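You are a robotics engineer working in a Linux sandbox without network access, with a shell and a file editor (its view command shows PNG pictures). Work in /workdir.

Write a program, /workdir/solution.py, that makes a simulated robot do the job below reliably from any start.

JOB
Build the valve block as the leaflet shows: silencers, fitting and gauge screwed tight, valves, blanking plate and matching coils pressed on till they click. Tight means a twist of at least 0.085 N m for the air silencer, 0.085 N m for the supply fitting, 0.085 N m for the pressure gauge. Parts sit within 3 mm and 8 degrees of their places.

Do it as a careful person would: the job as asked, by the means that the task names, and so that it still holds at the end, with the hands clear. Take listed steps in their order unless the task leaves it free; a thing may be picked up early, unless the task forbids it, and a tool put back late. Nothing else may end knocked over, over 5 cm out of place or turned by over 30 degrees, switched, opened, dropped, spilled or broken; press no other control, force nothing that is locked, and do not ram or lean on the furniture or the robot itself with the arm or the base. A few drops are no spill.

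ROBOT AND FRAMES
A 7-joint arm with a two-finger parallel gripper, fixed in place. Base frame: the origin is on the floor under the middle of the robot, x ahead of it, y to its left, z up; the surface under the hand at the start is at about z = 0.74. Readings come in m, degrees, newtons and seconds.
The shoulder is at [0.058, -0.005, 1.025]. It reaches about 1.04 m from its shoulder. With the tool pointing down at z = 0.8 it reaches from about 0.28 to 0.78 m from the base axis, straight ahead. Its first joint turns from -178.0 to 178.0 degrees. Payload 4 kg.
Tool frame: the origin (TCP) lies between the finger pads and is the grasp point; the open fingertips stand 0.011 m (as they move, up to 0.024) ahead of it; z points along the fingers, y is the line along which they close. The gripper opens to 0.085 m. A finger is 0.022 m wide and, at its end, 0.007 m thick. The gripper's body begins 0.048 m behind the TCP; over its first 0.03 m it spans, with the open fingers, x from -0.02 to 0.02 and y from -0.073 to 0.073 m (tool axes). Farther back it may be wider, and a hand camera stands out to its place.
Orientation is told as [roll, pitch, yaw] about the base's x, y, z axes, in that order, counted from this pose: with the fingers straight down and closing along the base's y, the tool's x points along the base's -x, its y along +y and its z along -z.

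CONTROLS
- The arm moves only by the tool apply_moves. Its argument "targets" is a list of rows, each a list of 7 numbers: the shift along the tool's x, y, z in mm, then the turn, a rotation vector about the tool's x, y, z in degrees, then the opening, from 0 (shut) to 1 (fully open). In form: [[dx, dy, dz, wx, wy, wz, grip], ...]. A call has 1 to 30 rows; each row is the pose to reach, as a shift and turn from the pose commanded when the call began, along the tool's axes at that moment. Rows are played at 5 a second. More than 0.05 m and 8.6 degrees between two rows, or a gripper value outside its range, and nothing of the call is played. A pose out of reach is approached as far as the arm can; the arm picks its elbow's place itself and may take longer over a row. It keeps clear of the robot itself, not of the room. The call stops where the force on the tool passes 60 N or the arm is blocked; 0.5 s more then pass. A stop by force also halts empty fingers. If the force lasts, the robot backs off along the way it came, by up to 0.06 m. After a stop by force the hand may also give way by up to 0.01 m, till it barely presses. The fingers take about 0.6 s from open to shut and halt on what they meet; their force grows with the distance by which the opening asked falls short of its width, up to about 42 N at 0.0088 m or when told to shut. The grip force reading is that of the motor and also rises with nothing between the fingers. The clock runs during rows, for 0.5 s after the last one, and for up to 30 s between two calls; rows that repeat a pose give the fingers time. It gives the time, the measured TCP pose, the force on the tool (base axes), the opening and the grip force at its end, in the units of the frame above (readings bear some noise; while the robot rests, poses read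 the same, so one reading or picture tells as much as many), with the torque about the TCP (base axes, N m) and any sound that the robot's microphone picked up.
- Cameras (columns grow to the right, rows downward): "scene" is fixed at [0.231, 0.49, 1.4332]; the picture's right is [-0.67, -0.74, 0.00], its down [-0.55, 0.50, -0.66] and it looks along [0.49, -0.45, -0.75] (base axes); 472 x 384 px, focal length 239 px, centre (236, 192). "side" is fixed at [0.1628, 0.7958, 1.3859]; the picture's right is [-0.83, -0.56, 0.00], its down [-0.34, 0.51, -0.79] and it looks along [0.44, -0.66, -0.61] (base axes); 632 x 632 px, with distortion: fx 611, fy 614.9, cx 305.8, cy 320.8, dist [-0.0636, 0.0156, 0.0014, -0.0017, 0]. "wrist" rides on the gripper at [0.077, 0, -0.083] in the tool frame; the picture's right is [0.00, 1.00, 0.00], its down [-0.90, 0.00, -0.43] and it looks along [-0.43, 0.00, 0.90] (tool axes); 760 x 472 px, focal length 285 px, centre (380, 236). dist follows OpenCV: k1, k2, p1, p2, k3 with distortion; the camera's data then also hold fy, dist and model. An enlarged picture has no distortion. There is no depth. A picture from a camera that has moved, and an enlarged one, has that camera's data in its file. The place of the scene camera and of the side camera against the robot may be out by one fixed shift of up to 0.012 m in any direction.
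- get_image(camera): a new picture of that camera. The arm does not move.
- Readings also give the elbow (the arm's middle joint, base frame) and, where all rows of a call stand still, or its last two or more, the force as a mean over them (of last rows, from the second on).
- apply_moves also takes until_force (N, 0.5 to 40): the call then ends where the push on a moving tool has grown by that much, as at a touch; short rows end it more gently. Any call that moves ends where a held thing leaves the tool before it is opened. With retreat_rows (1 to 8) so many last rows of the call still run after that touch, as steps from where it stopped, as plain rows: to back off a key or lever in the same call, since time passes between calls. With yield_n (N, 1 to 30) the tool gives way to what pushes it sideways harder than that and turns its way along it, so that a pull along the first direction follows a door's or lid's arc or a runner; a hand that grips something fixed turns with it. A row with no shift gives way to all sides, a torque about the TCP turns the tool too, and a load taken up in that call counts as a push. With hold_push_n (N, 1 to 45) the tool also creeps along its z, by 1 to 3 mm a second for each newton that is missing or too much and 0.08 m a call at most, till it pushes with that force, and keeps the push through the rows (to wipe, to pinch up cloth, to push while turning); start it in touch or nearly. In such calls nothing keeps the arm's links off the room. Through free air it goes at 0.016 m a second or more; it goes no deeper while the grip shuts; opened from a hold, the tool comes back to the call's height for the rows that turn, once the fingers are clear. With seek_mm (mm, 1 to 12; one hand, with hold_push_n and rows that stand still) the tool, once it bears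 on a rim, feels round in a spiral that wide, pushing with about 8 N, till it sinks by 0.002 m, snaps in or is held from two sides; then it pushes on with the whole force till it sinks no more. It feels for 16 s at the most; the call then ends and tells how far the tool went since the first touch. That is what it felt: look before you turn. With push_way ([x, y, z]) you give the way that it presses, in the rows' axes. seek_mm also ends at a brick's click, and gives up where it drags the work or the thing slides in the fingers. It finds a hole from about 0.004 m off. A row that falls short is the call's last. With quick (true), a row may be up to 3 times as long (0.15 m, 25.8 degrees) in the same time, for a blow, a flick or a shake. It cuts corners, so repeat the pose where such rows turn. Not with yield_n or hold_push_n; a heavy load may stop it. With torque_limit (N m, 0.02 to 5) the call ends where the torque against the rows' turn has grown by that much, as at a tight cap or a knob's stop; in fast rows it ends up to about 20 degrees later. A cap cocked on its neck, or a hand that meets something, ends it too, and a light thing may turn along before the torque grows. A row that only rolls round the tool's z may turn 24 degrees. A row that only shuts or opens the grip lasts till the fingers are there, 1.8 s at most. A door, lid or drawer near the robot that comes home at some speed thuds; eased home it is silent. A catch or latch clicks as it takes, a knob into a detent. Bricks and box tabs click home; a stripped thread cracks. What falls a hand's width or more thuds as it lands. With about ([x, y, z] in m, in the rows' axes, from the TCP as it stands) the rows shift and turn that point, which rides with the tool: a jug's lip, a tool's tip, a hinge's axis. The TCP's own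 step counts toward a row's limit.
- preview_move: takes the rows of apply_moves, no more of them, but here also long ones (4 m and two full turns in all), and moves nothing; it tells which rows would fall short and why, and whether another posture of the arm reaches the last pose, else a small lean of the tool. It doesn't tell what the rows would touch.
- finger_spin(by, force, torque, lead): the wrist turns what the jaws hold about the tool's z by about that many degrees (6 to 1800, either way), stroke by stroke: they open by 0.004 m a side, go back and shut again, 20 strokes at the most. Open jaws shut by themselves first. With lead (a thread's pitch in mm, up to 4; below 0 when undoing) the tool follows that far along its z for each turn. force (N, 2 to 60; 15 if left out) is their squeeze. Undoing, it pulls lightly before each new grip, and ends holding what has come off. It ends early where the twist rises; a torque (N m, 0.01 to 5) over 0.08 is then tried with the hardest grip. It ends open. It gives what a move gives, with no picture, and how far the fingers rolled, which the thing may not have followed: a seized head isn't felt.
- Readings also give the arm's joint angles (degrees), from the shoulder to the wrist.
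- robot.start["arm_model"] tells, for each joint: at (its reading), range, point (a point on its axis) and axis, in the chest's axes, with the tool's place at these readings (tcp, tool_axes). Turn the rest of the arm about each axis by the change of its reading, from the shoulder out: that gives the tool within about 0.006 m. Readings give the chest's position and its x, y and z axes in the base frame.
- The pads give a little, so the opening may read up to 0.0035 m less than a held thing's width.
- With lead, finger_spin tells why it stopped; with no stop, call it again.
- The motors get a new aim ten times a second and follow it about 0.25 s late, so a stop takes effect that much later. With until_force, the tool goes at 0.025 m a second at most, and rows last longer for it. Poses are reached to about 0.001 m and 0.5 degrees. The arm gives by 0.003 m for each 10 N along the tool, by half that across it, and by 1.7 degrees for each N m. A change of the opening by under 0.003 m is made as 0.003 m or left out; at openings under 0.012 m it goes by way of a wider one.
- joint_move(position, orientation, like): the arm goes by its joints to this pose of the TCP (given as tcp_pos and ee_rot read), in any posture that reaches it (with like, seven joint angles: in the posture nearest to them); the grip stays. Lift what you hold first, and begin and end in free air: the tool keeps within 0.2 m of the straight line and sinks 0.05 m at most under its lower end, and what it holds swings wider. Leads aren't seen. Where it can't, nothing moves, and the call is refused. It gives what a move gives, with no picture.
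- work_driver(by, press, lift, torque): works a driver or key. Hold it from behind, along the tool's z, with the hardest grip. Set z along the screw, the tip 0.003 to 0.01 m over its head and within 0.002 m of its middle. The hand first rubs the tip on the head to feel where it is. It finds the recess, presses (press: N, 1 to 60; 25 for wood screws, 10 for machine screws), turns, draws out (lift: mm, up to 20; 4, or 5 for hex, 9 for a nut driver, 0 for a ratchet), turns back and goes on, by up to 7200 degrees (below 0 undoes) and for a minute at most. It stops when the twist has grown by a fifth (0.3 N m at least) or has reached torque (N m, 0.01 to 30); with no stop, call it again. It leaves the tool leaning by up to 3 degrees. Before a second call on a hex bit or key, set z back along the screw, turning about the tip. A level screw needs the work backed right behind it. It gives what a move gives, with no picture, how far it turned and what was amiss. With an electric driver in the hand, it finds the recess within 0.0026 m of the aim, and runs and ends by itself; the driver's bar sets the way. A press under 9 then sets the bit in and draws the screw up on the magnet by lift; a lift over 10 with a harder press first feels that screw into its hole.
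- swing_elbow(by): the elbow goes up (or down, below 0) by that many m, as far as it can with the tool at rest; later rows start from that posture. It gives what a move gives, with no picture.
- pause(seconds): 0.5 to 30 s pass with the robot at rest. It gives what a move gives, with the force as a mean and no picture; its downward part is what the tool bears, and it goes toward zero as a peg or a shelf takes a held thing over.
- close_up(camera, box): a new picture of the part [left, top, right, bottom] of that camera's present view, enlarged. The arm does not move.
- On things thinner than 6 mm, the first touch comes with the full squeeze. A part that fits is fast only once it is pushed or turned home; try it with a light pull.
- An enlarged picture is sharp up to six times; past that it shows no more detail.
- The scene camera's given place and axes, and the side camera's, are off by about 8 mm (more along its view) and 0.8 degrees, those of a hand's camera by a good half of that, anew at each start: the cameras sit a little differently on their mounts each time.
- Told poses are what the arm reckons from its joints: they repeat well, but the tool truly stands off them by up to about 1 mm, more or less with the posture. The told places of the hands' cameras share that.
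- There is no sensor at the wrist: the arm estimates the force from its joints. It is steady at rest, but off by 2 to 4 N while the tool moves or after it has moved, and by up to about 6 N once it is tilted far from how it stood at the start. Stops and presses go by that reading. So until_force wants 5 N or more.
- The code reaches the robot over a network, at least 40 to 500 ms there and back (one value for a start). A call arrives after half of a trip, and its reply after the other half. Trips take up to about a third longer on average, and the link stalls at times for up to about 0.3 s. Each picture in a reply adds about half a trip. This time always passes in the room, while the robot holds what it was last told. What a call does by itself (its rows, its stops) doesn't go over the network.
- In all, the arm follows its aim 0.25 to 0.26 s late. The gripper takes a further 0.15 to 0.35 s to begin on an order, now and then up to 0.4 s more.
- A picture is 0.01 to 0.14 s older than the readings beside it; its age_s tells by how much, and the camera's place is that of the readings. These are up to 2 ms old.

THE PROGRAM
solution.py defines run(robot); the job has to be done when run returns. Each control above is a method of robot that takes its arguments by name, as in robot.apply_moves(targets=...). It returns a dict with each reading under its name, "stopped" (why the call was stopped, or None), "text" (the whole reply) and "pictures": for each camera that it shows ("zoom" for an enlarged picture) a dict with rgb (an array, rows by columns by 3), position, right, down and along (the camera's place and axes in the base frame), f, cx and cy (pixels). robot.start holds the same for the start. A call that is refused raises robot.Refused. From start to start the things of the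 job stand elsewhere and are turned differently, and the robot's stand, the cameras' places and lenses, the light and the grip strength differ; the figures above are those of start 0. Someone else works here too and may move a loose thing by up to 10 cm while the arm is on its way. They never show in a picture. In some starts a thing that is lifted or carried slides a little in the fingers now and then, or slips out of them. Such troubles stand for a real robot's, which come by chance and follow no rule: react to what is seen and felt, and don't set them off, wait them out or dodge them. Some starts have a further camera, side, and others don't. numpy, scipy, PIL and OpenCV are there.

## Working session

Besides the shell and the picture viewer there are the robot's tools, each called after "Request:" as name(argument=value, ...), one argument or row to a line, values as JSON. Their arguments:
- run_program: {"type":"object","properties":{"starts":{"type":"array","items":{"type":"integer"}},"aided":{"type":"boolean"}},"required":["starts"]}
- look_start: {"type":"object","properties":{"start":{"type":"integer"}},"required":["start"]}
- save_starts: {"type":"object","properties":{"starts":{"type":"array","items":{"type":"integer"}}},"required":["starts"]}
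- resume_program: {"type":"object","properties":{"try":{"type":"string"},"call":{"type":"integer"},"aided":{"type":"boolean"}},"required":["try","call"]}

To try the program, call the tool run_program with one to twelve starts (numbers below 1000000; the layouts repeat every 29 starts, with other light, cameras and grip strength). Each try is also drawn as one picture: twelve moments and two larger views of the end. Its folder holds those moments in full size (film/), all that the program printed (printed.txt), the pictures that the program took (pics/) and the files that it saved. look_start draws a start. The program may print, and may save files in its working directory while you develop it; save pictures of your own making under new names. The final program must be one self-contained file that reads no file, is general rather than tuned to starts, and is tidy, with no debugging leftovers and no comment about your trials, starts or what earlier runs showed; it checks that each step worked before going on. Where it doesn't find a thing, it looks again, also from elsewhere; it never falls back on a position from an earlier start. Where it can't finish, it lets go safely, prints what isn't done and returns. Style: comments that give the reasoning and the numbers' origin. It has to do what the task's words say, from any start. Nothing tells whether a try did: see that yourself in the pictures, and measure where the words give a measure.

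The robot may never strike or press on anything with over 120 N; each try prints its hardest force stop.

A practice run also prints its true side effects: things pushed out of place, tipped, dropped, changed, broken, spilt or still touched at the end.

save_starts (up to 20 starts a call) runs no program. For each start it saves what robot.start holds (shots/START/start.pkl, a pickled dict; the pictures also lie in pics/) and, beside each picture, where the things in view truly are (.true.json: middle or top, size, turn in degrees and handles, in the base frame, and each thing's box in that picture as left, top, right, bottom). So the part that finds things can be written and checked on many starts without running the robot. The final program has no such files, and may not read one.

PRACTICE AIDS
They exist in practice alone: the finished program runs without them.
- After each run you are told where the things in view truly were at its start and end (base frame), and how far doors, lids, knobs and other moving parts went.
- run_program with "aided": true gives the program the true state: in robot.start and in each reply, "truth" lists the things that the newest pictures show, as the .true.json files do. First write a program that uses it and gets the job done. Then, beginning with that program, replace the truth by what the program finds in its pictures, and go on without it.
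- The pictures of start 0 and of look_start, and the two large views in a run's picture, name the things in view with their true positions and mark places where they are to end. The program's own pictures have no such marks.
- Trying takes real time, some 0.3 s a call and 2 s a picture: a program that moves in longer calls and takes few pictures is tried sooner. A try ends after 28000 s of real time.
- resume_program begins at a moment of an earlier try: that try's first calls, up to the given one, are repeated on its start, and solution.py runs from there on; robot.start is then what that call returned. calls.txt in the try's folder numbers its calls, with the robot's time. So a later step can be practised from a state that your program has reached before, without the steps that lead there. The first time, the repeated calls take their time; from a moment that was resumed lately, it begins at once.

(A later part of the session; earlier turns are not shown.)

```bash
cd /workdir && cat src/30_camera.py src/40_fit.py
```

```text
# ---------------------------------------------------------------- the wrist camera

# Where the robot takes the wrist camera to sit (right, down, along and place, in the tool frame).
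_TILT = 25.5 * DEG
MOUNT = pose(np.array([[0, 1, 0], [-math.cos(_TILT), 0, -math.sin(_TILT)], [-math.sin(_TILT), 0, math.cos(_TILT)]]).T,
             (0.077, 0, -0.0815))


class Camera:
    """Takes wrist pictures.  `fix` is how the camera really sits against its told place."""

    def __init__(self, arm):
        self.arm, self.world = arm, arm.world
        self.fix = np.eye(4)
        self.bench_colour = None
        first = arm.robot.start["pictures"]["wrist"]
        self.f, self.centre = first["f"], np.array([first["cx"], first["cy"]])
        self.size = np.array(first["rgb"].shape[1::-1])

    def take(self, box=None):
        if box is None:
            picture = self.arm.ask("get_image", camera="wrist")["pictures"]["wrist"]
        else:
            picture = self.arm.ask("close_up", camera="wrist", box=[int(round(v)) for v in box])["pictures"]["zoom"]
        log_picture(self, picture)  # DEV
        return View(self, picture, self.arm.width)

    def take_of(self, points, border=8 * MM):
        """An enlarged picture that shows these points and a border round them."""
        local = carry(inverse(self.arm.T @ MOUNT @ self.fix), points)
        pixels = local[:, :2] / local[:, 2:] * self.f + self.centre
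        low, high = pixels.min(0), pixels.max(0)
        zoom = np.clip((self.size / (high - low + 2 * border * self.f / local[:, 2].min())).min(), 1, 6)
        half = self.size / zoom / 2
        middle = np.clip((low + high) / 2, half, self.size - half)
        return self.take([*(middle - half), *(middle + half)])

    def cover(self, points, detail=0.6 * MM, overlap=0.04):
        """Enlarged pictures, a pixel to `detail`, that together show those of the points that are in sight."""
        local = carry(inverse(self.arm.T @ MOUNT @ self.fix), points)
        pixels = local[:, :2] / np.maximum(local[:, 2:], MM) * self.f + self.centre
        keep = ((pixels > 0) & (pixels < self.size)).all(1) & ~self.world.hidden(carry(self.arm.T, MOUNT[:3, 3]), points)
        if not keep.any():
            return []
        pixels, scale = pixels[keep], self.f / np.median(local[keep, 2])
        window, margin = self.size * min(1, detail * scale), overlap * scale / 2
        low, high = pixels.min(0) - margin, pixels.max(0) + margin
        counts = np.ceil((high - low - 2 * margin) / (window - 2 * margin) - 0.1).clip(1).astype(int)
        lines = [np.linspace(a + w / 2, b - w / 2, n) if n > 1 else [(a + b) / 2] for a, b, w, n in zip(low, high, window, counts)]
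        views = []
        for middle in np.clip(list(itertools.product(*lines)), window / 2, self.size - window / 2):
            inside = (np.abs(pixels - middle) < window / 2 - margin).all(1)
            if inside.sum() > 0.02 * keep.sum():
                views.append(self.take([*(middle - window / 2), *(middle + window / 2)]))
                pixels = pixels[~inside]
        return views

    def stance(self, target, eye, heading, ray=8 * DEG):
        """The tool pose that puts the camera at `eye` and shows `target` clear of the fingers.

        They hide the picture from 33 degrees off the tool's z; `ray` is the target's angle.
        `heading` turns the hand about the line of sight (the camera's side of the hand, from above).
        """
        sight = unit(target - eye)
        side = np.array([math.cos(heading), math.sin(heading), 0])
        side = unit(side - sight * (side @ sight))
        R = np.c_[side, np.cross(sight, side), sight] @ turn(Y, ray)
        return pose(R, eye - R @ MOUNT[:3, 3])

    def look_at(self, target, distance, sight=-Z, ignore=(), unlike=(), headings=None, size=0.02):
        """Bring the camera to see `target` about along `sight`, but not along any of `unlike`."""
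        choices = []
        sights = [sight] + [turn(Z, a * DEG) @ turn(Y, t * DEG) @ -Z for t in (15, 30, 45) for a in range(0, 360, 45)]
        for line in sights:
            cost = 3 * angle_between(line, sight) + 6 * sum(max(0, 0.6 - angle_between(line, u)) for u in unlike)
            choices += [(cost + 8 * extra, line, distance + extra) for extra in (0, 0.06, 0.15)]
        spots = target + size * np.array([0 * X, X, -X, Y, -Y])
        best = None
        for cost, line, length in sorted(choices, key=lambda c: c[0]):
            if best and cost > best[0] - 0.5:
                break
            eye = target - unit(line) * length
            cost += 4 * self.world.hidden(eye, spots, ignore).mean()
            for heading in np.arange(0, 360, 30) * DEG if headings is None else headings:
                T = self.stance(target, eye, heading)
                rough = self.arm.kin.postures(T, self.arm.q)
                if rough and (best is None or cost + rough[0][0] < best[0]) and self.world.hand_room(T, self.arm.width) > 0.02:
                    found = self.arm.posture(T)
                    if found:
                        best = (cost + found[0], T, found[1], line)
        if best is None:
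            raise Trouble("no place to look from")
        self.arm.travel(best[1], best[2])
        return best[3]


class View:
    """One wrist picture with its camera."""

    def __init__(self, camera, picture, width):
        self.camera, self.width = camera, width
        self.held, self.hold = camera.arm.held, camera.arm.hold
        self.rgb, self.f = picture["rgb"], picture["f"]
        self.centre = np.array([picture["cx"], picture["cy"]]) - 0.5        # pixel middles lie at halves
        axes = np.array([picture["right"], picture["down"], picture["along"]]).T
        self.told = pose(nearest_rotation(axes), picture["position"])
        self.tool = self.told @ inverse(MOUNT)      # steadier than the tool's own reading
        self.cache = {}

    @property
    def T(self):
        return self.told @ self.camera.fix

    @property
    def eye(self):
        return self.T[:3, 3]

    def project(self, points):
        T = self.T
        local = (points - T[:3, 3]) @ T[:3, :3]
        return local[..., :2] / np.maximum(local[..., 2:], MM) * self.f + self.centre

    def on_plane(self, pixels, z):
        """Where the pixels' rays meet a level plane."""
        rays = np.c_[(np.reshape(pixels, (-1, 2)) - self.centre) / self.f, np.ones(np.size(pixels) // 2)] @ self.T[:3, :3].T
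        return self.eye + rays * (z - self.eye[2]) / np.minimum(rays[:, 2:], -1e-3)

    def shows(self, pixels, border=0):
        return ((pixels >= border) & (pixels <= np.array(self.rgb.shape[1::-1]) - 1 - border)).all(-1)

    def sample(self, image, pixels):
        pixels = pixels.astype(np.float32)
        return cv2.remap(image, pixels[..., 0], pixels[..., 1], cv2.INTER_LINEAR)

    def outline(self, points):
        """The convex outline of points in the picture, for OpenCV's drawing (1/16 pixel)."""
        return cv2.convexHull(np.clip(self.project(points) * 16, -1e6, 1e6).astype(np.int32))

    def tones(self):
        """The picture, smoothed and with dark tones spread out so that black things keep edges."""
        if "tones" not in self.cache:
            self.cache["tones"] = cv2.GaussianBlur(np.sqrt(self.rgb.astype(np.float32) / 255), (0, 0), 0.9)
        return self.cache["tones"]

    def sharp(self):
        """How much of each pixel's surroundings lies on a sharp edge; grain and shadows stay under 0.02 a pixel."""
        if "sharp" not in self.cache:
            slope = np.hypot(cv2.Sobel(self.tones(), -1, 1, 0), cv2.Sobel(self.tones(), -1, 0, 1)).max(2) / 8
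            self.cache["sharp"] = cv2.blur(np.clip(slope / 0.015 - 1, 0, 1), (3, 3))
        return self.cache["sharp"]

    def paints(self):
        """For each paint, how much each pixel looks like it (0 to 1).

        Colours are taken against the bench's, which takes out the camera's cast.  Each limit lies
        midway between what the paint and the nearest other surface show.
        """
        if "paints" not in self.cache:
            rgb = cv2.GaussianBlur(self.rgb.astype(np.float32), (0, 0), 0.7) / self.camera.bench_colour.astype(np.float32)
            r, g, b = np.moveaxis(rgb, 2, 0)
            top = np.maximum(np.maximum(r, g), b) + 8

            def above(value, limit, width):
                return np.clip((value - limit) / width + 0.5, 0, 1)

            beige = 1 - above(np.maximum(np.abs(r - g), np.abs(b - g)) / top, 0.08, 0.05)
            lit = g[(beige > 0.5) & (g > 40)]
            level = float(np.median(lit)) if lit.size > 2000 else 110.0
            paints = {"blue": above((b - r) / top, 0.47, 0.2), "red": above((r - g - np.abs(g - b)) / top, 0.2, 0.12),
                      "gold": above((g - b) / top, 0.22, 0.14)}
            plain = paints["plain"] = 1 - np.max(list(paints.values()), axis=0)
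            paints["black"] = plain * (1 - above(top / level, 0.42, 0.16))
            paints["bench"] = beige * (1 - paints["black"])
            paints["chrome"] = plain * (1 - beige) * (1 - paints["black"])
            self.cache["paints"] = paints
        return self.cache["paints"]

    def clear(self):
        """1 where the picture is not hidden by the hand."""
        mask = np.ones(self.rgb.shape[:2], np.float32)
        hand = Hand.at(self.width)
        for solid in hand.pads + hand.links:
            for shift in (-3 * MM * X, 3 * MM * X, 3 * MM * Z):
                cv2.fillConvexPoly(mask, self.outline(carry(self.tool, solid.corners + shift)), 0, shift=4)
        return mask

    def hidden(self, points, ignore=()):
        """Which points are outside the picture, or behind the hand or a known thing."""
        hidden = ~self.shows(self.project(points), 2) | self.camera.world.hidden(self.eye, points, ignore)
        hand, back = Hand.at(self.width), inverse(self.tool)
        eye, local = carry(back, self.eye), carry(back, points)
        if self.held and self.held not in ignore:
            for solid in self.camera.world.shape(self.held).solids:
                hidden |= solid.hides(carry(inverse(self.hold), eye), carry(inverse(self.hold), local))
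        if (local[:, 0] - eye[0] < -0.45 * (local[:, 2] - eye[2])).any():       # no finger lies within 24 degrees of z
            for solid in hand.pads + hand.links:
                hidden |= solid.hides(eye, local)
        return hidden


# ---------------------------------------------------------------- fitting shapes to pictures

def leeway(across, height, tilt, yaw):
    """How far a pose may be off (mm and degrees), in the form that `fit` takes."""
    return np.array([across * MM, across * MM, height * MM, tilt * DEG, tilt * DEG, yaw * DEG])


FLAT = leeway(20, 0.2, 0.05, 10)        # a block that lies on the bench
LOOSE = leeway(20, 8, 15, 20)           # a part that may lean on something


class Guess:
    """A thing's pose, in the base frame or, for a held part, in the tool frame."""

    def __init__(self, name, T, sigma, in_hand=False):
        self.name, self.shape = name, SHAPES[World.kind(name)]
        self.T, self.sigma, self.in_hand = T, sigma, in_hand
        self.moved = np.zeros(6)
        self.support = 0.0      # the share of its outline that lies on edges in the pictures
        self.score = 0.0
        self.seen = 0.0         # the share of its outline that is in sight

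    def placed(self, view):
        return view.tool @ self.T if self.in_hand else self.T

    def step(self, by):
        middle, R = carry(self.T, self.shape.middle), turn(by[3:], 1)
        self.T = pose(R, middle + by[:3] - R @ middle) @ self.T
        self.moved = self.moved + by


def visible_edges(shape, T, eye):
    """Points on the edges that face the eye, with their outward normals across the line of sight."""
    eye = carry(inverse(T), eye)
    points, tangents, a, b = np.split(shape.edges, 4, axis=1)
    rays = unit(points - eye)
    front_a, front_b = (a * rays).sum(1) < 0, (b * rays).sum(1) < 0
    outline = front_a != front_b
    keep = np.flatnonzero(outline | (front_a & front_b & (shape.is_rim | ((a * b).sum(1) < 0.75))))
    normals = unit(np.cross(rays[keep], tangents[keep]))
    normals *= np.sign((normals * (a + b)[keep]).sum(1, keepdims=True) + 1e-9)
    beside = points[keep] + 0.3 * MM * (normals - rays[keep])
    free = np.ones(len(keep), bool)
    for i, solid in enumerate(shape.solids):
        free &= ~solid.hides(eye, beside) | (shape.owner[keep] == i)
    keep, normals = keep[free], normals[free]
    corner = (a + b)[keep]
    points = points[keep] + shape.rounding[keep] * (np.where(outline[keep, None], normals, unit(corner)) - corner)
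    return carry(T, points), normals @ T[:3, :3].T, outline[keep], shape.owner[keep]


def match_edges(guess, view, reach):
    """Look for each visible edge point's edge in the picture, up to `reach` to either side.

    Gives the points, their normals, the offsets found, weights, and counts of outline points
    (all, in sight, on an edge).
    """
    shape, T = guess.shape, guess.placed(view)
    points, normals, outline, owner = visible_edges(shape, T, view.eye)
    pixel = np.linalg.norm(carry(T, shape.middle) - view.eye) / view.f
    reach = max(reach, 2.5 * pixel)
    marked = outline | (owner >= len(shape.solids))
    free = ~view.hidden(np.vstack([points + s * normals for s in (-min(reach, 2 * MM), min(reach, 2 * MM))]),
                        [guess.name]).reshape(2, -1).any(0)
    total = marked.sum()
    if free.sum() < 8:
        return None
    points, normals, outline, owner, marked = (a[free] for a in (points, normals, outline, owner, marked))
    steps = np.linspace(-reach, reach, 2 * min(12, round(2 * reach / pixel)) + 1)
    lines = view.project(points[:, None] + steps[:, None] * normals[:, None])
    along = unit(lines[:, -1] - lines[:, 0])[:, None, ::-1] * [1, -1]
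    profile = sum(view.sample(view.tones(), lines + k * along) for k in (-1.5, 0, 1.5)) / 3
    contrast = np.linalg.norm(profile[:, 2:] - profile[:, :-2], axis=2)
    merit = contrast * np.exp(-0.7 * (steps[1:-1] / reach) ** 2)
    for i, solid in enumerate(shape.solids):
        rows = outline & (owner == i)
        if solid.paint in ("blue", "red", "gold", "black") and rows.any():
            # On the outline the paint has to end; this keeps highlights and shadows from catching the fit.
            paint = np.pad(view.sample(view.paints()[solid.paint], lines[rows]), ((0, 0), (2, 2)), "edge")
            merit[rows] *= 0.25 + np.maximum(0, paint[:, :-6] - paint[:, 6:])
    best, rows = np.clip(merit.argmax(1), 1, merit.shape[1] - 2), np.arange(len(points))
    before, at, after = (contrast[rows, best + k] for k in (-1, 0, 1))
    offsets = steps[1 + best] + (steps[1] - steps[0]) * np.clip((after - before) / (2 * np.maximum(2 * at - before - after, 1e-6)), -1, 1)
    strength = np.clip((at - 0.008) / 0.02, 0, 1)       # the grain alone gives about 0.008
    on_edge = (strength * (np.abs(offsets) < max(0.6 * MM, pixel)))[marked].sum()
    # Neighbouring points share their errors, so each counts as if it were ten times less sure.
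    weights = strength * np.where(marked, 1, 0.4) / (10 * max(0.2 * MM, 0.5 * pixel) ** 2)
    return points, normals, offsets, weights, reach, np.array([total, marked.sum(), on_edge])


def fit(guesses, views, reaches=(4, 3, 2, 1.2, 0.8), camera=None):
    """Move the guesses until their edges lie on those in the pictures (Gauss-Newton, reaches in mm).

    With `camera`, its seat on the hand is fitted too; the task puts that within about 5 mm and
    half a degree of the told one.
    """
    size = 6 * len(guesses) + 6
    sigma = np.concatenate([g.sigma for g in guesses] + [leeway(5, 5, 0.5, 0.5) if camera else np.full(6, 1e-9)])
    for reach in reaches:
        rows = []
        for k, guess in enumerate(guesses):
            counts = np.full(3, 1e-9)
            for view in views:
                found = match_edges(guess, view, reach * MM)
                if found:
                    points, normals, offsets, weights, used, count = found
                    counts += count
                    frame = view.tool[:3, :3] if guess.in_hand else np.eye(3)
                    lever = points - carry(guess.placed(view), guess.shape.middle)
                    J = np.zeros((len(points), size))
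                    J[:, 6 * k:6 * k + 6] = np.c_[normals @ frame, np.cross(lever, normals) @ frame]
                    J[:, -6:] = -np.c_[normals @ view.T[:3, :3], np.cross(points - view.eye, normals) @ view.T[:3, :3]]
                    rows.append(np.c_[J, offsets, weights, np.full(len(J), used / 3)])
            guess.seen, guess.support = float(counts[1] / max(counts[0], 1)), float(counts[2] / max(counts[1], 1))
        if not rows:
            return
        rows = np.vstack(rows)
        J, (offsets, weights, scale) = rows[:, :size] * sigma, rows[:, size:].T
        seat = np.r_[camera.fix[:3, 3], rotvec(camera.fix[:3, :3])] if camera else np.zeros(6)
        moved = np.concatenate([g.moved for g in guesses] + [seat]) / sigma
        x = np.zeros(size)
        for widen in (2, 1.4, 1, 1):
            w = weights / (1 + ((offsets - J @ x) / (scale * widen)) ** 2) ** 2
            x = np.linalg.solve((J.T * w) @ J + np.eye(size), (J.T * w) @ offsets - moved)
        x *= sigma
        for k, guess in enumerate(guesses):
            guess.step(x[6 * k:6 * k + 6])
        if camera:
            camera.fix = camera.fix @ pose(turn(x[-3:], 1), x[-6:-3])


def ways_round(name, T):
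    """T, and the turn about the part's axis that is most easily mistaken for it.

    Only the stem tells a valve's ends apart, and a hexagon may show a flat or a corner.
    """
    angle = {"valve": 180, "silencer": 30, "fitting": 30}.get(family(name))
    return [T] + ([T @ flat_pose(0, 0, 0, angle * DEG)] if angle else [])


def best_fit(name, starts, sigma, views, in_hand=False, reaches=(4, 3, 2, 1.2, 0.8, 0.6)):
    """The guess with the most support among fits from several starting poses."""
    turns = 1 if in_hand and family(name) == "valve" else 2       # it cannot turn end for end between the pads
    guesses = [Guess(name, T, sigma, in_hand) for start in starts for T in ways_round(name, start)[:turns]]
    for guess in guesses:
        fit([guess], views, reaches)
    return max(guesses, key=lambda g: g.support)
```

```bash
cd /workdir && cat src/50_find.py src/60_scene.py
```

```text
# ---------------------------------------------------------------- finding things

def grid(middle, half, cell, z):
    """Points of a level square; rows run along y and columns along x."""
    steps = np.arange(-round(half / cell), round(half / cell) + 1) * cell
    xs, ys = np.meshgrid(middle[0] + steps, middle[1] + steps)
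    return np.dstack([xs, ys, np.full_like(xs, z)])


def find_block(name, views, middle=(0.5, 0.2), half=0.8, cell=3 * MM, within=None):
    """Guesses for a flat block, best first, by the edges of its top face and its holes.

    The pictures are laid onto the plane of that face, where its edges, and only they, fall
    together.  Edge directions are doubled so that it does not matter which side is the brighter.
    """
    shape = SHAPES[name]
    top = shape.corners[:, 2].max()
    plane = grid(middle, half, cell, BENCH_Z + top)
    field, count = 0, 0
    for view in views:
        pixels = view.project(plane)
        soften = max(0.3, 0.4 * cell * view.f / (view.eye[2] - BENCH_Z))
        flat = view.sample(cv2.GaussianBlur(view.tones(), (0, 0), soften), pixels)
        clear = cv2.erode(view.sample(view.clear(), pixels), np.ones((5, 5)))
        slope = cv2.Sobel(flat, -1, 1, 0) + 1j * cv2.Sobel(flat, -1, 0, 1)
        doubled = (slope ** 2).sum(2)
        field, count = field + clear * doubled / (np.abs(doubled) + 0.03), count + clear
    field = field / np.maximum(count, 1) * (within(plane) if within else 1)
    field = cv2.GaussianBlur(np.dstack([field.real, field.imag]).astype(np.float32), (0, 0), 0.8)
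    on_top = (np.abs(shape.edges[:, 2] - top) < 1e-6)
    points, tangents = shape.edges[on_top, :3], shape.edges[on_top, 3:6]
    weights = np.where(shape.is_rim[on_top], 0.4, 1)
    reach, found = math.ceil(shape.radius / cell), []
    for yaw in np.arange(0, 2 * math.pi if name == "manifold" else math.pi, 1.5 * cell / shape.radius):
        R = turn(Z, yaw)
        columns, rows = (np.round(points @ R[:2].T / cell).astype(int) + reach).T
        doubled = -(tangents @ R[:2].T @ [1, 1j]) ** 2 * weights / weights.sum()
        template = np.zeros((2 * reach + 1, 2 * reach + 1, 2), np.float32)
        np.add.at(template, (rows, columns), np.c_[doubled.real, doubled.imag])
        _, score, _, (column, row) = cv2.minMaxLoc(cv2.matchTemplate(field, template, cv2.TM_CCORR))
        found.append((score, flat_pose(*plane[row + reach, column + reach, :2], BENCH_Z, yaw)))
    return [(score, Guess(name, T, FLAT)) for score, T in distinct(found, 3)]


def distinct(found, count, distance=0.012, angle=25 * DEG):
    """The best few of (score, pose) that differ from one another."""
    kept = []
    for score, T in sorted(found, key=lambda f: -f[0]):
        if len(kept) < count and all(d > distance or a > angle for d, a in (gap(T, other) for _, other in kept)):
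            kept.append((score, T))
    return kept


def find_leaflet(bench, views):
    """The leaflet stands somewhere about the middle of the bench, facing the front."""
    guesses = [Guess("leaflet", bench @ flat_pose(x, y, 0, 0), leeway(30, 0.2, 0.05, 3))
               for x in np.arange(-0.15, 0.16, 0.025) for y in np.arange(0, 0.11, 0.02)]
    for guess in guesses:
        fit([guess], views, (15, 10, 6, 3))
    return max(guesses, key=lambda g: g.support * g.seen)


def attitudes(kind):
    """The ways a part can rest, as rotations before its turn about the vertical, likeliest first."""
    if kind == "silencer":
        return [turn(X, a * DEG) for a in (94, 0, 180)]
    if kind == "fitting":
        return [turn(X, a * DEG) for a in (90, 0, 180)]
    if kind == "gauge":
        return [turn(X, a * DEG) for a in (90, 66, 0, 180)]
    if kind == "plate":
        return [turn(Y, a * DEG) for a in (0, 90, 180, 45)]
    if kind.endswith("coil"):
        return [turn(X, a * DEG) for a in (0, 90, 180)]
    return [turn(Y, a * DEG) for a in (90, -90, 0, 55, -55, 112, -112)] + [turn(X, a * DEG) for a in (90, -90)]


def evidence(view, plane, paints, name):
    """For each paint and point of the plane: +1 where the picture shows it, -1 where not, 0 if unknown.

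    Nothing is known behind the hand, the leaflet and the other parts.  Bare metal cannot be told
    on the grey and white blocks, and beyond the bench's edge only blue and red can.
    """
    world, pixels = view.camera.world, view.project(plane)
    known, off_blocks, on_bench = view.clear(), np.ones_like(view.clear()), np.zeros_like(view.clear())
    cv2.fillConvexPoly(on_bench, view.outline(carry(world.bench, SHAPES["bench"].corners * [0.995, 0.99, 1])), 1, shift=4)
    for other, T in world.poses.items():
        for solid in world.shape(other).solids if other != name else ():
            grown = solid.corners + 0.05 * world.shape(other).radius * np.sign(solid.corners - solid.corners.mean(0))
            cv2.fillConvexPoly(off_blocks if other in BLOCKS else known, view.outline(carry(T, grown)), 0, shift=4)
    known, off_blocks, on_bench = (view.sample(mask, pixels) for mask in (known, off_blocks, on_bench))
    maps = []
    for paint in paints:
        seen = view.sample(view.paints()[paint], pixels)
        if paint == "chrome":       # it may also mirror the bench or something dark
            seen = seen + 0.25 * view.sample(view.paints()["bench"], pixels) + 0.6 * view.sample(view.paints()["black"], pixels)
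        maps.append((2 * seen - 1) * known * (off_blocks if paint == "chrome" else 1) * (1 if paint in ("blue", "red") else on_bench))
    return np.dstack(maps).astype(np.float32), known


def stencil(shape, T, eye, paints, cell):
    """How the part looks from the eye, laid onto the bench round the foot of its middle.

    One layer for each paint; the first also has a negative border, where that paint has to end.
    Small pieces weigh more than their area, since stem and pegs tell which way round a part is.
    """
    reach = math.ceil(1.4 * shape.radius / cell) + 2
    labels = np.zeros((2 * reach + 1, 2 * reach + 1), np.uint8)

    def onto_bench(points):
        return (eye + (points - eye) * (BENCH_Z - eye[2]) / (points[..., 2:] - eye[2]))[..., :2]

    origin, local_z = onto_bench(carry(T, shape.middle)), carry(inverse(T), eye)[2]
    table = np.zeros((len(shape.solids) + 1, len(paints)), np.float32)
    # The solids are stacked along the part's z, so the one nearest to the eye in z covers the others.
    for k in np.argsort([-max(0, s.corners[:, 2].min() - local_z, local_z - s.corners[:, 2].max()) for s in shape.solids]):
        solid = shape.solids[k]
        corners = ((onto_bench(carry(T, solid.corners)) - origin) / cell + reach) * 16
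        cv2.fillConvexPoly(labels, cv2.convexHull(corners.astype(np.int32)), int(k) + 1, shift=4, lineType=4)
        table[k + 1, paints.index(solid.paint)] = (shape.solids[0].hull.area / solid.hull.area) ** 0.4
    layers, border = table[labels], 2 * round(3 * MM / cell) + 1
    layers[..., 0] -= (cv2.dilate(labels, np.ones((border, border))) > 0) & (labels == 0)
    return layers / np.abs(layers).sum()


def paints_of(shape):
    return list(dict.fromkeys(solid.paint for solid in shape.solids))


def likely_spots(name, views, middle, half):
    """Places on the bench where the part's main paint shows near sharp edges (shadows have none)."""
    shape, world, cell = SHAPES[World.kind(name)], views[0].camera.world, 2 * MM
    plane = grid(middle, half, cell, BENCH_Z + 15 * MM)
    paints, total, weight = paints_of(shape), 0, 0
    for view in views:
        maps, known = evidence(view, plane, paints, name)
        shown = np.maximum(maps[..., 0], 0)
        if name == "fitting":       # its black collar shows on any ground
            shown = shown + 2 * np.maximum(maps[..., 1], 0)
        edges = view.sample(view.sharp(), view.project(plane)) * cv2.erode(known * (np.abs(maps).max(2) > 0.05), np.ones((3, 3)))
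        total, weight = total + shown * np.minimum(1, 8 * cv2.GaussianBlur(edges, (0, 0), 3)), weight + known
    score = cv2.GaussianBlur(total / np.maximum(weight, 1) * world.on_bench(plane), (0, 0), 0.3 * shape.radius / cell)
    spots, least = [], max(0.04, 0.3 * score.max())
    while score.max() > least and len(spots) < 6:
        at = cv2.minMaxLoc(score)[3]
        spots.append(plane[at[1], at[0]])
        cv2.circle(score, at, int((shape.radius + 8 * MM) / cell), 0, -1)
    return spots


def match_part(name, views, spot):
    """(score, pose) for each way the part may rest near the spot, by its paints in all the pictures."""
    kind = World.kind(name)
    shape = SHAPES[kind]
    paints, cell, slack = paints_of(shape), shape.radius / 20, 14
    lifts, laid = np.arange(0, 37, 4) * MM, []
    for view in views:
        if view.shows(view.project(spot)):
            # The picture is laid onto the bench round the spot; a part that lies higher shows farther out.
            drift = (spot - view.eye)[:2] / (view.eye[2] - spot[2])
            reach = 31 + slack + math.ceil(np.abs(drift).max() * 0.05 / cell)
            maps, known = evidence(view, grid(spot[:2] + drift * (spot[2] - BENCH_Z), reach * cell, cell, BENCH_Z), paints, name)
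            laid.append((known[reach - 25:reach + 26, reach - 25:reach + 26].mean(), view, maps, drift))
    chosen = []
    for share, view, maps, drift in sorted(laid, key=lambda entry: -entry[0]):      # the fullest picture from each place
        if share > 0.25 and all(np.linalg.norm(view.eye - other.eye) > 0.02 for other, _, _ in chosen):
            chosen.append((view, maps, drift))
    found = []
    for rank, attitude in enumerate(attitudes(kind) if chosen else ()):
        is_round = abs(attitude[2, 2]) > 0.99 and shape.radius < 0.04
        for yaw in [0] if is_round else np.arange(0, 180 if kind == "plate" and rank % 2 == 0 else 360, 15) * DEG:
            R = turn(Z, yaw) @ attitude
            resting = BENCH_Z - ((shape.corners - shape.middle) @ R[2]).min()
            T = pose(R, np.r_[spot[:2], resting] - R @ shape.middle)
            scores = np.zeros((len(lifts), 2 * slack + 1, 2 * slack + 1)) - 1.5 * lifts[:, None, None]
            for view, maps, drift in chosen:
                fits = cv2.matchTemplate(maps, stencil(shape, T, view.eye, paints, cell), cv2.TM_CCORR)
                for k, lift in enumerate(lifts):
                    centre = (len(fits) - 1) / 2 + drift * (resting + lift - spot[2]) / cell
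                    scores[k] += cv2.getRectSubPix(fits, scores.shape[1:], tuple(centre)) / len(chosen)
            k, row, column = np.unravel_index(scores.argmax(), scores.shape)
            found.append((scores.max() - 0.01 * rank, shifted(T, [(column - slack) * cell, (row - slack) * cell, lifts[k]])))
    return found


def paint_score(guess, views):
    """How well the part's paints agree with the pictures, from -1 to 1."""
    paints, cell, scores = paints_of(guess.shape), 0.8 * MM, [(0, 0)]
    for view in views:
        T = guess.placed(view)
        layers = stencil(guess.shape, T, view.eye, paints, cell)
        foot = view.on_plane(view.project(carry(T, guess.shape.middle)), BENCH_Z)[0]
        maps, known = evidence(view, grid(foot, len(layers) // 2 * cell, cell, BENCH_Z), paints, guess.name)
        scores.append(((layers * maps).sum(), (np.abs(layers).sum(2) * known).sum()))
    total, weight = np.sum(scores, axis=0)
    return float(total / max(weight, 0.7))


def rate(guess, views, reaches=(5, 4, 3, 2, 1.2, 0.8)):
    """Fit the guess to the pictures that show it and score it; 1 would be a perfect match."""
    views = [v for v in views if v.shows(v.project(carry(guess.placed(v), guess.shape.middle)))]
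    fit([guess], views, reaches)
    trust = 0.25 if guess.name == "fitting" else 0.5        # chrome shows whatever it mirrors
    guess.score = trust * paint_score(guess, views) + (1 - trust) * guess.support
    return guess


def find_part(name, views, middle, half, expected=None):
    """Guesses for a part within `half` of `middle`, best first; `expected` is a pose worth trying."""
    found = [distinct(match_part(name, views, spot), 5) for spot in likely_spots(name, views, middle, half)]
    found = distinct([way for ways in found for way in ways if way[0] > max(0.05, ways[0][0] - 0.15)], 12)
    starts = [T for rough, T in found if rough > found[0][0] - 0.3] + ([] if expected is None else [expected])
    guesses = [rate(Guess(name, T, LOOSE), views) for T in starts]
    if guesses:
        best = max(guesses, key=lambda g: g.score)
        guesses += [rate(Guess(name, T, LOOSE), views) for T in ways_round(name, best.T)[1:]]
    guesses.sort(key=lambda g: -g.score)
    log(name, [(round(g.score, 2), round(g.support, 2), carry(g.T, g.shape.middle).round(3).tolist(), round(math.degrees(math.acos(g.T[2, 2])))) for g in guesses][:VERBOSE])  # DEV
    return guesses


# ---------------------------------------------------------------- keeping the world up to date

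# In the order in which they are searched for: what is found no longer confuses the smaller ones.
PARTS = ("blue valve", "red valve", "yellow valve", "plate", "gauge", "blue coil", "red coil", "yellow coil",
         "silencer 1", "silencer 2", "fitting")


LIKELY, SURE = 0.55, 0.68       # scores: true matches give 0.6 to 0.95, stray ones stay under 0.5


class Scene:
    """Finds the things on the bench with the wrist camera and writes them into the world."""

    def __init__(self, camera):
        self.camera, self.arm, self.world = camera, camera.arm, camera.world

    def survey(self):
        """Find the bench and what is on it, and the camera's true seat."""
        # Until the bench is known, keep above anything that may stand on it.
        self.world.fences = [(box("black", (-2000, 2000), (-2000, 2000), (0, 270)), flat_pose(0, 0, BENCH_Z, 0))]
        wide = []
        for azimuths in ((-20, 15, 50), (75, 0, -50)):
            for azimuth in np.radians(azimuths):
                out = np.array([math.cos(azimuth), math.sin(azimuth), 0])
                T = self.camera.stance(0.72 * out + BENCH_Z * Z, 0.45 * out + 1.33 * Z, azimuth)
                self.arm.travel(T, self.arm.posture(T)[1])
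                wide.append(self.camera.take())
            score, bench = find_block("bench", wide, half=1.3, cell=8 * MM)[0]
            if score > 0.4:     # the bench gives 0.5 to 0.6, anything else under 0.35
                break
        else:
            raise Trouble("the bench was not found")
        self.set_bench(bench, wide)
        blocks = [find_block(name, wide, bench.T[:2, 3], 0.65, within=self.world.on_bench)[0][1] for name in BLOCKS]
        fit(blocks, wide, (10, 7, 5, 4))
        self.world.poses.update({g.name: g.T for g in blocks})
        self.world.poses["leaflet"] = find_leaflet(self.world.bench, wide).T
        views = self.scan()
        self.calibrate(blocks, wide + views)
        self.set_bench(bench, wide)
        self.world.poses["leaflet"] = find_leaflet(self.world.bench, wide).T
        self.set_fences()
        self.search(views)

    def set_fences(self):
        """The partition stands right behind the bench, the packing table with its tall things at its right end."""
        self.world.fences = [(box("black", (-1500, 1500), (250, 400), (0, 1500)), self.world.bench),
                             (box("black", (600, 1500), (-450, 400), (0, 90)), self.world.bench),
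                             (box("black", (620, 1500), (50, 400), (0, 280)), self.world.bench)]

    def set_bench(self, bench, views):
        fit([bench], views, (15, 10, 6, 4))
        faces_robot = bench.T[:2, 1] @ bench.T[:2, 3] > 0
        self.world.bench = bench.T if faces_robot else bench.T @ flat_pose(0, 0, 0, math.pi)
        front = carry(self.world.bench, [(x, y, 0) for x in np.arange(-0.5, 0.5, 0.01) for y in np.arange(-0.23, 0, 0.01)])
        colours = np.vstack([v.sample(v.rgb, v.project(front[~v.hidden(front)])[None])[0] for v in views
                             if not v.hidden(front).all()]) + 1.0
        self.camera.bench_colour = np.median(colours / colours[:, 1:2], axis=0)

    def scan(self):
        """Pictures of the whole bench, each spot from two places a quarter of a metre apart."""
        bench, views = self.world.bench, []
        rear = math.atan2(bench[1, 1], bench[0, 1])
        spots = np.array(list(itertools.product(np.arange(-0.55, 0.56, 0.025), np.arange(-0.25, 0.26, 0.025), [0.01])))
        spots = spots[np.linalg.norm(carry(bench, spots)[:, :2], axis=1) < 1.05]        # farther ones are out of reach
        for x in np.linspace(0.52, -0.52, 5):
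            sight = bench[:3, :3] @ unit(np.array([-0.4 * x, 0.2, -1]))
            try:
                self.camera.look_at(carry(bench, (0.8 * x, -0.06, 0)), 0.5, sight, headings=rear + np.radians([0, -25, 25]))
            except Trouble:
                continue
            views += self.camera.cover(carry(bench, spots[np.abs(spots[:, 0] - x) < 0.29]))
        return views

    def calibrate(self, blocks, views):
        """Fit the camera's seat to the three blocks, seen with the hand turned many ways."""
        manifold = blocks[0]
        sights = []
        for heading in np.radians([-100, 0, 100]) + math.atan2(manifold.T[1, 3], manifold.T[0, 3]):
            try:
                sights.append(self.camera.look_at(self.world.middle("manifold"), 0.4, unlike=sights, headings=[heading]))
                views.append(self.camera.take_of(carry(manifold.T, manifold.shape.corners)))
            except Trouble:
                pass
        fit(blocks, views, (12, 8, 6, 4, 3, 2), self.camera)
        # Only the holes tell the manifold's two ends apart.
        ways = [Guess("manifold", manifold.T @ flat_pose(0, 0, 0, yaw), FLAT) for yaw in (0, math.pi)]
        for way in ways:
            fit([way], views, (2, 1.2, 0.8))
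        blocks[0] = max(ways, key=lambda g: g.support)
        fit(blocks, views, (2, 1.2, 0.8, 0.8), self.camera)
        log("calibrated", np.r_[self.camera.fix[:3, 3] / MM, rotvec(self.camera.fix[:3, :3]) / DEG].round(2), [round(g.support, 2) for g in ways + blocks])  # DEV
        self.world.poses.update({g.name: g.T for g in blocks})

    def search(self, views):
        """Find all loose parts afresh in these pictures; the doubtful ones get a close look."""
        names = [name for name in PARTS if name not in self.world.fitted and name != self.arm.held]
        for name in names:
            self.world.poses.pop(name, None)
        for look_closely in (False, True):
            for name in names:
                if name not in self.world.poses:
                    guesses = find_part(name, views, self.world.bench[:2, 3], 0.6)
                    if guesses and guesses[0].score > SURE:
                        self.world.poses[name] = settled(guesses[0], views).T
                    elif look_closely:
                        self.confirm_any(name, guesses)

    def views_of(self, spot, half, count=2, ignore=(), distance=0.3):
        """Enlarged pictures of a spot from directions that differ by some 35 degrees."""
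        sights, views = [], []
        for _ in range(count):
            sights.append(self.camera.look_at(spot, distance, ignore=ignore, unlike=sights))
            views.append(self.camera.take_of(spot + half * np.array([X, -X, Y, -Y])))
        return views

    def confirm(self, name, T, reach=0.025):
        """Look closely at where a part is thought to be.  Tells whether it is there, and notes its pose."""
        shape = self.world.shape(name)
        spot = carry(T, shape.middle)
        views = self.views_of(spot, shape.radius + reach, ignore=[name], distance=0.3 + reach)
        guesses = find_part(name, views, spot, reach, T)
        if guesses[0].score > LIKELY:
            self.world.poses[name] = settled(guesses[0], views).T
        return guesses[0].score > LIKELY

    def confirm_any(self, name, guesses):
        return any(self.confirm(name, T) for _, T in distinct([(g.score, g.T) for g in guesses], 4, 0.04, math.pi))

    def locate(self, name):
        """Look closely at a part; where it is not in its place, look round that and then everywhere."""
        world = self.world
        if name in world.poses:
            if self.confirm(name, world.poses[name]):
                return
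            spot, reach = world.middle(name), 0.15      # things are moved by up to 10 cm
            guesses = find_part(name, self.views_of(spot, reach + 0.03, ignore=[name], distance=0.45), spot, reach)
            if self.confirm_any(name, [g for g in guesses if g.score > 0.4]):
                return
        self.search(self.scan())
        if name not in world.poses or not self.confirm(name, world.poses[name]):
            raise Trouble(f"the {name} was not found")

    def locate_block(self, name):
        """Measure a block's place afresh, since pushing and screwing shift it.  Gives the pictures taken."""
        world, name = self.world, name if name in BLOCKS else "manifold"
        for reach, count in ((0.02, 1), (0.13, 2)):
            spot, was, size = world.middle(name), world.poses[name], SHAPES[name].radius + reach
            views = self.views_of(spot, size, count, [name, *world.fitted], 0.33 + reach)
            guesses = [Guess(name, was, FLAT)] + [g for _, g in find_block(name, views, spot, size + 0.01)]
            for guess in guesses:
                fit([guess], views, (6, 4, 3, 2, 1.2, 0.8))
            # Of two poses that look alike, the one that is turned less from the last is the likelier.
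            best = max(guesses, key=lambda g: g.support - 0.05 * gap(g.T, was)[1])
            log("block found", name, [round(g.support, 2) for g in guesses], round(best.seen, 2), round(gap(best.T, was)[0] / MM, 1), round(gap(best.T, was)[1] / DEG, 1))  # DEV
            if best.support > (0.65 if count == 1 else 0.5):
                world.move_block(name, best.T)
                return views
        raise Trouble(f"the {name} was not found")

    def sits_right(self, name, block, seat, views):
        """Whether the pictures show the part at `seat` (in the block's frame), to 2 mm and 5 degrees."""
        base = Guess(block, self.world.poses[block], leeway(1.5, 0.3, 0.05, 0.4))
        fit([base], views, (3, 2, 1.2, 0.8))
        goal = base.T @ seat
        is_round = family(name) not in ("valve", "plate")
        part = best_fit(name, [goal], leeway(0.7, 4, 3, 20 if is_round else 3), views)
        off, askew = gap(same_roll(part.T, goal) if is_round else part.T, goal)
        log("sits", name, len(views), round(base.support, 2), round(base.seen, 2), (base.moved / ([MM] * 3 + [DEG] * 3)).round(1), round(part.support, 2), round(part.seen, 2), ((part.T - goal)[:3, 3] / MM).round(1), round(askew / DEG, 1))  # DEV
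        return part.support > 0.5 and off < 2 * MM and askew < 5 * DEG


def settled(guess, views):
    """A part that is within a few degrees and mm of resting plainly on the bench or in a holder is taken to do so."""
    R, shape = guess.T[:3, :3], guess.shape
    kind = World.kind(guess.name)
    for attitude in attitudes(kind)[:3]:
        up = attitude[2]
        if shape.radius < 0.04:     # a round part rests the same however it is rolled
            up = np.r_[unit(R[2, :2]) * np.hypot(*up[:2]), up[2]]
        if angle_between(R[2], up) < 5 * DEG:
            level = R @ turn(unit(np.cross(up, R[2])), angle_between(up, R[2]))
            middle = carry(guess.T, shape.middle)
            height = BENCH_Z - ((shape.corners - shape.middle) @ attitude[2]).min()
            if up[2] > 0.99 and middle[2] > height + 3.5 * MM:      # a holder's holes end 7 mm above the bench
                height += 7 * MM
            if abs(middle[2] - height) < 3.5 * MM:
                resting = Guess(guess.name, pose(level, np.r_[middle[:2], height] - level @ shape.middle), leeway(20, 0.2, 0.3, 20))
                if rate(resting, views, (2, 1.2, 0.8)).score > guess.score - 0.12:
                    return resting
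    return guess
```

```bash
cd /workdir && cat src/70_plan.py
```

```text
# ---------------------------------------------------------------- planning grasps and places

# Round parts: width, and how far up the part the pads' middle bears, from above and from the side (mm).
ROUND_GRIPS = {"silencer": (16, 32, 16, 32), "fitting": (18, 23, 20, 26), "gauge": (40, 46, 40, 42), "coil": (25, 17, 25, 17)}
SECOND_GRIPS = {"silencer": (18, 14), "fitting": (20, 14), "gauge": (15, 14), "coil": (25, 9)}      # width and height lower down
STEEP = -0.49       # the fingers are never held flatter than 30 degrees: the hand would meet the bench


def travel_in(name, block):
    """How far a part goes into what takes it; `block` None is the bench."""
    return 0 if block is None else 27 * MM if family(name) == "coil" else SHANK


class Grasp:
    """The tool's pose in a part's frame, with the part's width there."""

    def __init__(self, tool, width, cost=0.0):
        self.tool, self.width, self.cost = tool, width, cost
        self.opening = min(OPEN, width + 12 * MM)

    @classmethod
    def by_tips(cls, tips, approach, closing, width, cost):
        """From the place of the fingertips' middle and the width, both in mm."""
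        axes = np.c_[np.cross(closing, approach), closing, approach]
        return cls(pose(axes, tips * MM - approach * fingertip(width * MM)), width * MM, cost)


def grasps(name, T, leans, awkward):
    """The ways to take a part that lies at T: for each direction a list of grasps, deepest first.

    A lean is the angle between the fingers and the part's axis; 0 takes it from its top.  The
    awkward ways, for a round part in a corner, have one finger lower than the other.
    """
    R, kind = T[:3, :3], family(name)
    if kind in ROUND_GRIPS:
        top_width, from_above, side_width, from_side = ROUND_GRIPS[kind]
        if abs(R[2, 2]) > 0.95:
            ways = [(turn(Z, a * DEG) @ Y, top_width, 0, from_side, 0) for a in range(0, 180, 30 if kind != "fitting" else 60)]
        else:
            rolls = (0, -12, 12, -24, 24, -36, 36, -50, 50) if awkward else (0, -20, 20) if kind == "gauge" else (0,)
            stations = [(side_width, from_side)] + ([SECOND_GRIPS[kind]] if awkward else [])
            ways = [(turn(Z, a * DEG) @ unit(np.cross(Z, R[2])), width, 0, z, 0.03 * abs(a)) for a in rolls for width, z in stations]
    else:
        from_above = z = 27 if kind == "valve" else 22
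        ways = [(X, 20, 0, z, 0), (X, 20, -7, z, 0.1), (X, 20, 7, z, 0.1), (Y, 76, 0, z, 0.3)]
    for (closing, width, y, from_side, cost), lean, sign, flip in itertools.product(ways, leans, (1, -1), (1, -1)):
        approach, axial = turn(closing, sign * lean * DEG) @ -Z, lean in (0, 180)
        if approach @ R[2] < STEEP and not (axial and sign < 0) and (lean == 0 or y == 0):
            tips = (from_side if lean else from_above) - 10 * math.cos(lean * DEG)
            if lean <= 60 and kind != "coil":       # the 22 mm wide tips have to clear the holder
                tips = max(tips, 12 + 11 * math.sin(lean * DEG))
            deeper = approach if axial else unit(approach * [1, 1, 0])
            yield [Grasp.by_tips(y * Y + tips * Z + depth * deeper, approach, flip * closing, width, cost + 0.04 * rank)
                   for rank, depth in enumerate((0, -2, -4) if axial else (6, 3, 1, -0.5, -2, -3))]
    if 90 in leans and (abs(R[2, 2]) < 0.3 if kind in ROUND_GRIPS else abs(R[2, 0]) > 0.8):
        # A lying part can also be taken by its top and bottom, a valve or plate between its pegs.
        low, high = {"valve": (8, 38), "plate": (8, 24)}.get(kind) or (0, SHAPES[World.kind(name)].corners[:, 2].max() / MM)
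        down = -unit(R[2] * ([1, 1, 0] if kind in ROUND_GRIPS else X))
        for slant, flip in itertools.product((0, -20, 20, -35, 35, -50, 50), (1, -1)):
            approach = turn(Z, slant * DEG) @ down
            yield [Grasp.by_tips(Z * (low + high) / 2 + down * depth, approach, flip * Z, high - low, 0.8 + 0.1 * (6 - depth))
                   for depth in (6, 4, 2, 0)]


def resting_ways(name, R):
    """(cost, rotation) for the steady ways to rest on the bench that a part at R can be tilted to."""
    kind = family(name)
    if kind in ("valve", "plate"):
        return [(0, turn(Y, a * DEG)) for a in (90, -90)]
    rolls = np.arange(0, 360, 30) * DEG if abs(R[2, 2]) > 0.95 else [math.pi / 2 - math.atan2(R[2, 1], R[2, 0])]
    lying = [attitudes(World.kind(name))[kind == "coil"] @ turn(Z, roll) for roll in rolls[::3]]
    if kind == "coil":      # on its side it may roll away
        return [(0, np.eye(3))] + [(3, way) for way in lying if R[2, 2] < 0.5]
    return [(0, way) for way in lying]


class Move:
    """One pick and place, with the postures for both."""

    def __init__(self, cost, name, grasp, pick, place, destination, block):
        self.cost, self.name, self.grasp, self.pick, self.place = cost, name, grasp, pick, place
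        self.destination, self.block = destination, block       # `block` is what takes the part; None is the bench


class Planner:
    BACK = 45 * MM      # the straight way in and out along the fingers
    HOVER = 12 * MM     # a held part stops this far above what is to take it
    ROOM = 2 * MM       # the least gap round the hand: the arm's 1 mm and as much for the pictures

    def __init__(self, arm):
        self.arm, self.world = arm, arm.world
        self.tried = []     # tool poses used for the present part; a retry is to differ from them

    def room(self, name, tool, grasp):
        """The least gap round the fingers, shut, open and on their way in, and the opening for that.

        They open by 6 mm a side, or by 3.5 mm where it is tight.  The bench only has to be cleared.
        """
        world, options = self.world, [(0, grasp.opening)]
        if world.hand_room(tool, grasp.width, list(world.poses)) > self.ROOM:
            shut = world.hand_room(tool, grasp.width, [name], 0.008, floor=False)
            for opening in (grasp.opening, grasp.width + 7 * MM):
                room = shut if world.hand_room(tool, opening, list(world.poses)) > MM else 0
                for back in (0, 0.012, 0.028, self.BACK):
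                    if room > self.ROOM:
                        room = min(room, world.hand_room(shifted(tool, -back * tool[:3, 2]), opening, [name], 0.008, floor=False))
                options.append((min(room, (opening - grasp.width) / 2 + 2 * MM), opening))
                if room > 5 * MM:
                    break
        return max(options)

    def stand(self, name, T, depths, near=None):
        """(cost, grasps, posture) for holding the part at T by the deepest grasp that has room, or None."""
        if not self.arm.kin.postures(T @ depths[0].tool, self.arm.q):
            return None
        for k, grasp in enumerate(depths):
            tool = T @ grasp.tool
            room, opening = self.room(name, tool, grasp)
            if room > self.ROOM:
                found = self.arm.posture(tool, [shifted(tool, 0.01 * Z)], near)
                way_in = found and self.arm.kin.reach(shifted(tool, -self.BACK * tool[:3, 2]), found[1])
                if not way_in or self.world.hand_room(way_in[0], opening, [name]) < self.ROOM:
                    return None
                repeats = sum(d < 0.012 and a < 12 * DEG for d, a in (gap(tool, other) for other in self.tried))
                return 0.5 * found[0] + 100 * (0.008 - room) + 2 * (1 + tool[2, 2]) ** 2 + repeats, depths[k:], found[1]
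        return None

    def picks(self, name, leans, awkward=False):
        """(cost, grasps, posture) for each way to take the part from where it is, best first."""
        T, shape, found = self.world.poses[name], self.world.shape(name), []
        for depths in grasps(name, T, leans, awkward):
            hand = Hand.at(depths[0].opening)
            if (shape.distance(carry(depths[0].tool, hand.points)) - hand.radii).min() > self.ROOM:
                found.append(self.stand(name, T, depths))
        return sorted(filter(None, found), key=lambda f: f[0] + f[1][0].cost)

    def vacant(self, name, T, ignore):
        """Whether the part has room at T and on its way down there."""
        skin = carry(T, self.world.shape(name).skin)
        return self.world.room(np.vstack([skin, skin + 0.02 * Z]), 0, [name, *ignore], floor=False) > self.ROOM

    def best(self, name, picks, destinations, block, check=None):
        """The cheapest move to one of the (cost, pose) destinations from which `check` gives a way on, or None."""
        pairs, best, checked = [], None, {}
        for (pick_cost, depths, pick), (place_cost, T) in itertools.product(picks[:40], destinations):
            tool = T @ depths[0].tool
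            rough = self.arm.kin.postures(tool, pick) if tool[2, 2] < STEEP else []
            if rough:
                cost = pick_cost + place_cost
                pairs.append((cost + depths[0].cost + 0.5 * rough[0][0] + 2 * (1 + tool[2, 2]) ** 2, cost, depths, pick, T))
        for least, cost, depths, pick, T in sorted(pairs, key=lambda p: p[0])[:300]:
            if best and least > best.cost - 0.1:
                break
            stand = self.stand(name, T, depths, pick) if checked.get(id(T), True) else None
            if stand and (best is None or cost + stand[0] + stand[1][0].cost < best.cost):
                checked[id(T)] = checked.get(id(T)) or not check or bool(self.supposing(name, T, check))
                if checked[id(T)]:
                    best = Move(cost + stand[0] + stand[1][0].cost, name, stand[1][0], pick, stand[2], T, block)
        return best

    def supposing(self, name, T, step):
        """What `step` gives if the part lay at T, or, with None, were not there."""
        before = dict(self.world.poses)
        self.world.poses = {other: U for other, U in {**before, name: T}.items() if U is not None}
        try:
            return step()
        finally:
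            self.world.poses = before

    @staticmethod
    def turned(name, T):
        """A place with all the turns about its axis that make no difference to the part."""
        step = {"valve": 360, "plate": 180}.get(family(name), 30)
        return [T @ flat_pose(0, 0, 0, a * DEG) for a in range(0, 360, step)]

    def to_goal(self, name, goal, block):
        """Straight from where the part is to its place, held from above."""
        picks = self.picks(name, [0]) if self.vacant(name, goal, [block]) else []
        return self.best(name, picks, [(0, T) for T in self.turned(name, goal)], block)

    def to_holder(self, name, then, picks=None):
        """Stand the part in its holder, so that the step `then` becomes possible."""
        if family(name) == "coil":
            return None
        block = "fitting holder" if family(name) in THREADED else "valve holder"
        holes = SHAPES[block].holes[:, :3]
        picks, destinations = picks or self.picks(name, (0, 15, 30, 38, 45, 52, 60)), []
        for seat in (holes if family(name) in THREADED else (holes[::2] + holes[1::2]) / 2) if picks else ():
            for yaw in (0, math.pi) if family(name) == "valve" else (0,):
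                T = self.world.poses[block] @ flat_pose(*(seat - SHANK * Z), yaw)
                onward = self.vacant(name, T, [block]) and self.supposing(name, T, then)
                if onward:
                    destinations += [(onward.cost, U) for U in self.turned(name, T)]
        return self.best(name, picks, destinations, block)

    def free_spots(self, name, count, avoid):
        """Roomy places on the bench, well in from its edge, at an easy reach and away from the point `avoid`."""
        world, spots = self.world, []
        for point in carry(world.bench, [(x, y, 0.012) for x in np.arange(-0.48, 0.49, 0.02) for y in np.arange(-0.2, 0.1, 0.02)]):
            out = np.linalg.norm((point - self.arm.kin.shoulder)[:2])
            room = world.room(point[None], 0, [name], 0.09, floor=False)
            edge = 0.25 + carry(inverse(world.bench), point)[1]
            if room > 0.6 * world.shape(name).radius + 0.012 and (avoid is None or np.linalg.norm(point - avoid) > 0.13):
                spots.append((12 * (0.09 - room) + 6 * max(0, out - 0.58) + 6 * max(0, 0.09 - edge)
                              + 0.6 * np.linalg.norm(point - world.middle(name)), point))
        kept = []
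        for cost, point in sorted(spots, key=lambda s: s[0]):
            if len(kept) < count and all(np.linalg.norm(point - other) > 0.07 for _, other in kept):
                kept.append((cost, point))
        return kept

    def to_bench(self, name, then=None, picks=None, avoid=None):
        """Lay the part down elsewhere, turned so that the step `then` becomes possible."""
        shape, R = self.world.shape(name), self.world.poses[name][:3, :3]
        leans = (0, 30, 45, 60, 75, 90, 105, 120, 135, 150, 180)
        picks, destinations = picks or self.picks(name, leans) or self.picks(name, leans, awkward=True), []
        spots = self.free_spots(name, 3, avoid) if picks else []
        for (way_cost, way), (cost, point), yaw in itertools.product(resting_ways(name, R), spots, np.arange(0, 360, 30) * DEG):
            height, turned = BENCH_Z - ((shape.corners - shape.middle) @ way[2]).min(), turn(Z, yaw) @ way
            T = pose(turned, np.r_[point[:2], height] - turned @ shape.middle)
            if self.vacant(name, T, []):
                onward = self.supposing(name, T, lambda: self.picks(name, (0, 45)))
                destinations.append((way_cost + cost + (onward[0][0] if onward else 2), T))
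        return self.best(name, picks, destinations, None, then)

    def next_move(self, name, goal, block):
        """The next move that brings a part nearer to its place.

        A part that lies on its side is taken with slanting fingers, stood in its holder and taken again
        from above.  Where there is no room for that, it is first laid down in the open; where it cannot
        be taken at all, a neighbour is moved away.
        """
        def direct():
            return self.to_goal(name, goal, block)

        def upright():
            return direct() or self.to_holder(name, direct)

        move = upright() or self.to_bench(name, upright)
        if move:
            return move
        world, ends = self.world, np.array([self.world.middle(name), goal[:3, 3]])
        loose = [other for other in PARTS if other in world.poses and other not in [name, *world.fitted]]
        for distance, other in sorted((np.linalg.norm(ends - world.middle(other), axis=1).min(), other) for other in loose):
            if distance < 0.15 and self.supposing(other, None, lambda: upright() or self.to_bench(name, upright)):
                move = self.to_bench(other, avoid=ends[0])
                if move:
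                    return move
        move = self.to_bench(name)
        if not move:
            raise Trouble(f"there is no room to take the {name}")
        return move

    def set_down(self):
        """A move that frees the hand of what it holds, with the hold as it is, or None."""
        arm, name = self.arm, self.arm.held
        picks = [(0, [Grasp(inverse(arm.hold), arm.held_width)], arm.q)]
        anywhere = Move(0, name, None, None, None, None, None)
        return self.supposing(name, arm.T @ arm.hold, lambda: self.to_holder(name, lambda: anywhere, picks)
                              or self.to_bench(name, None, picks))
```

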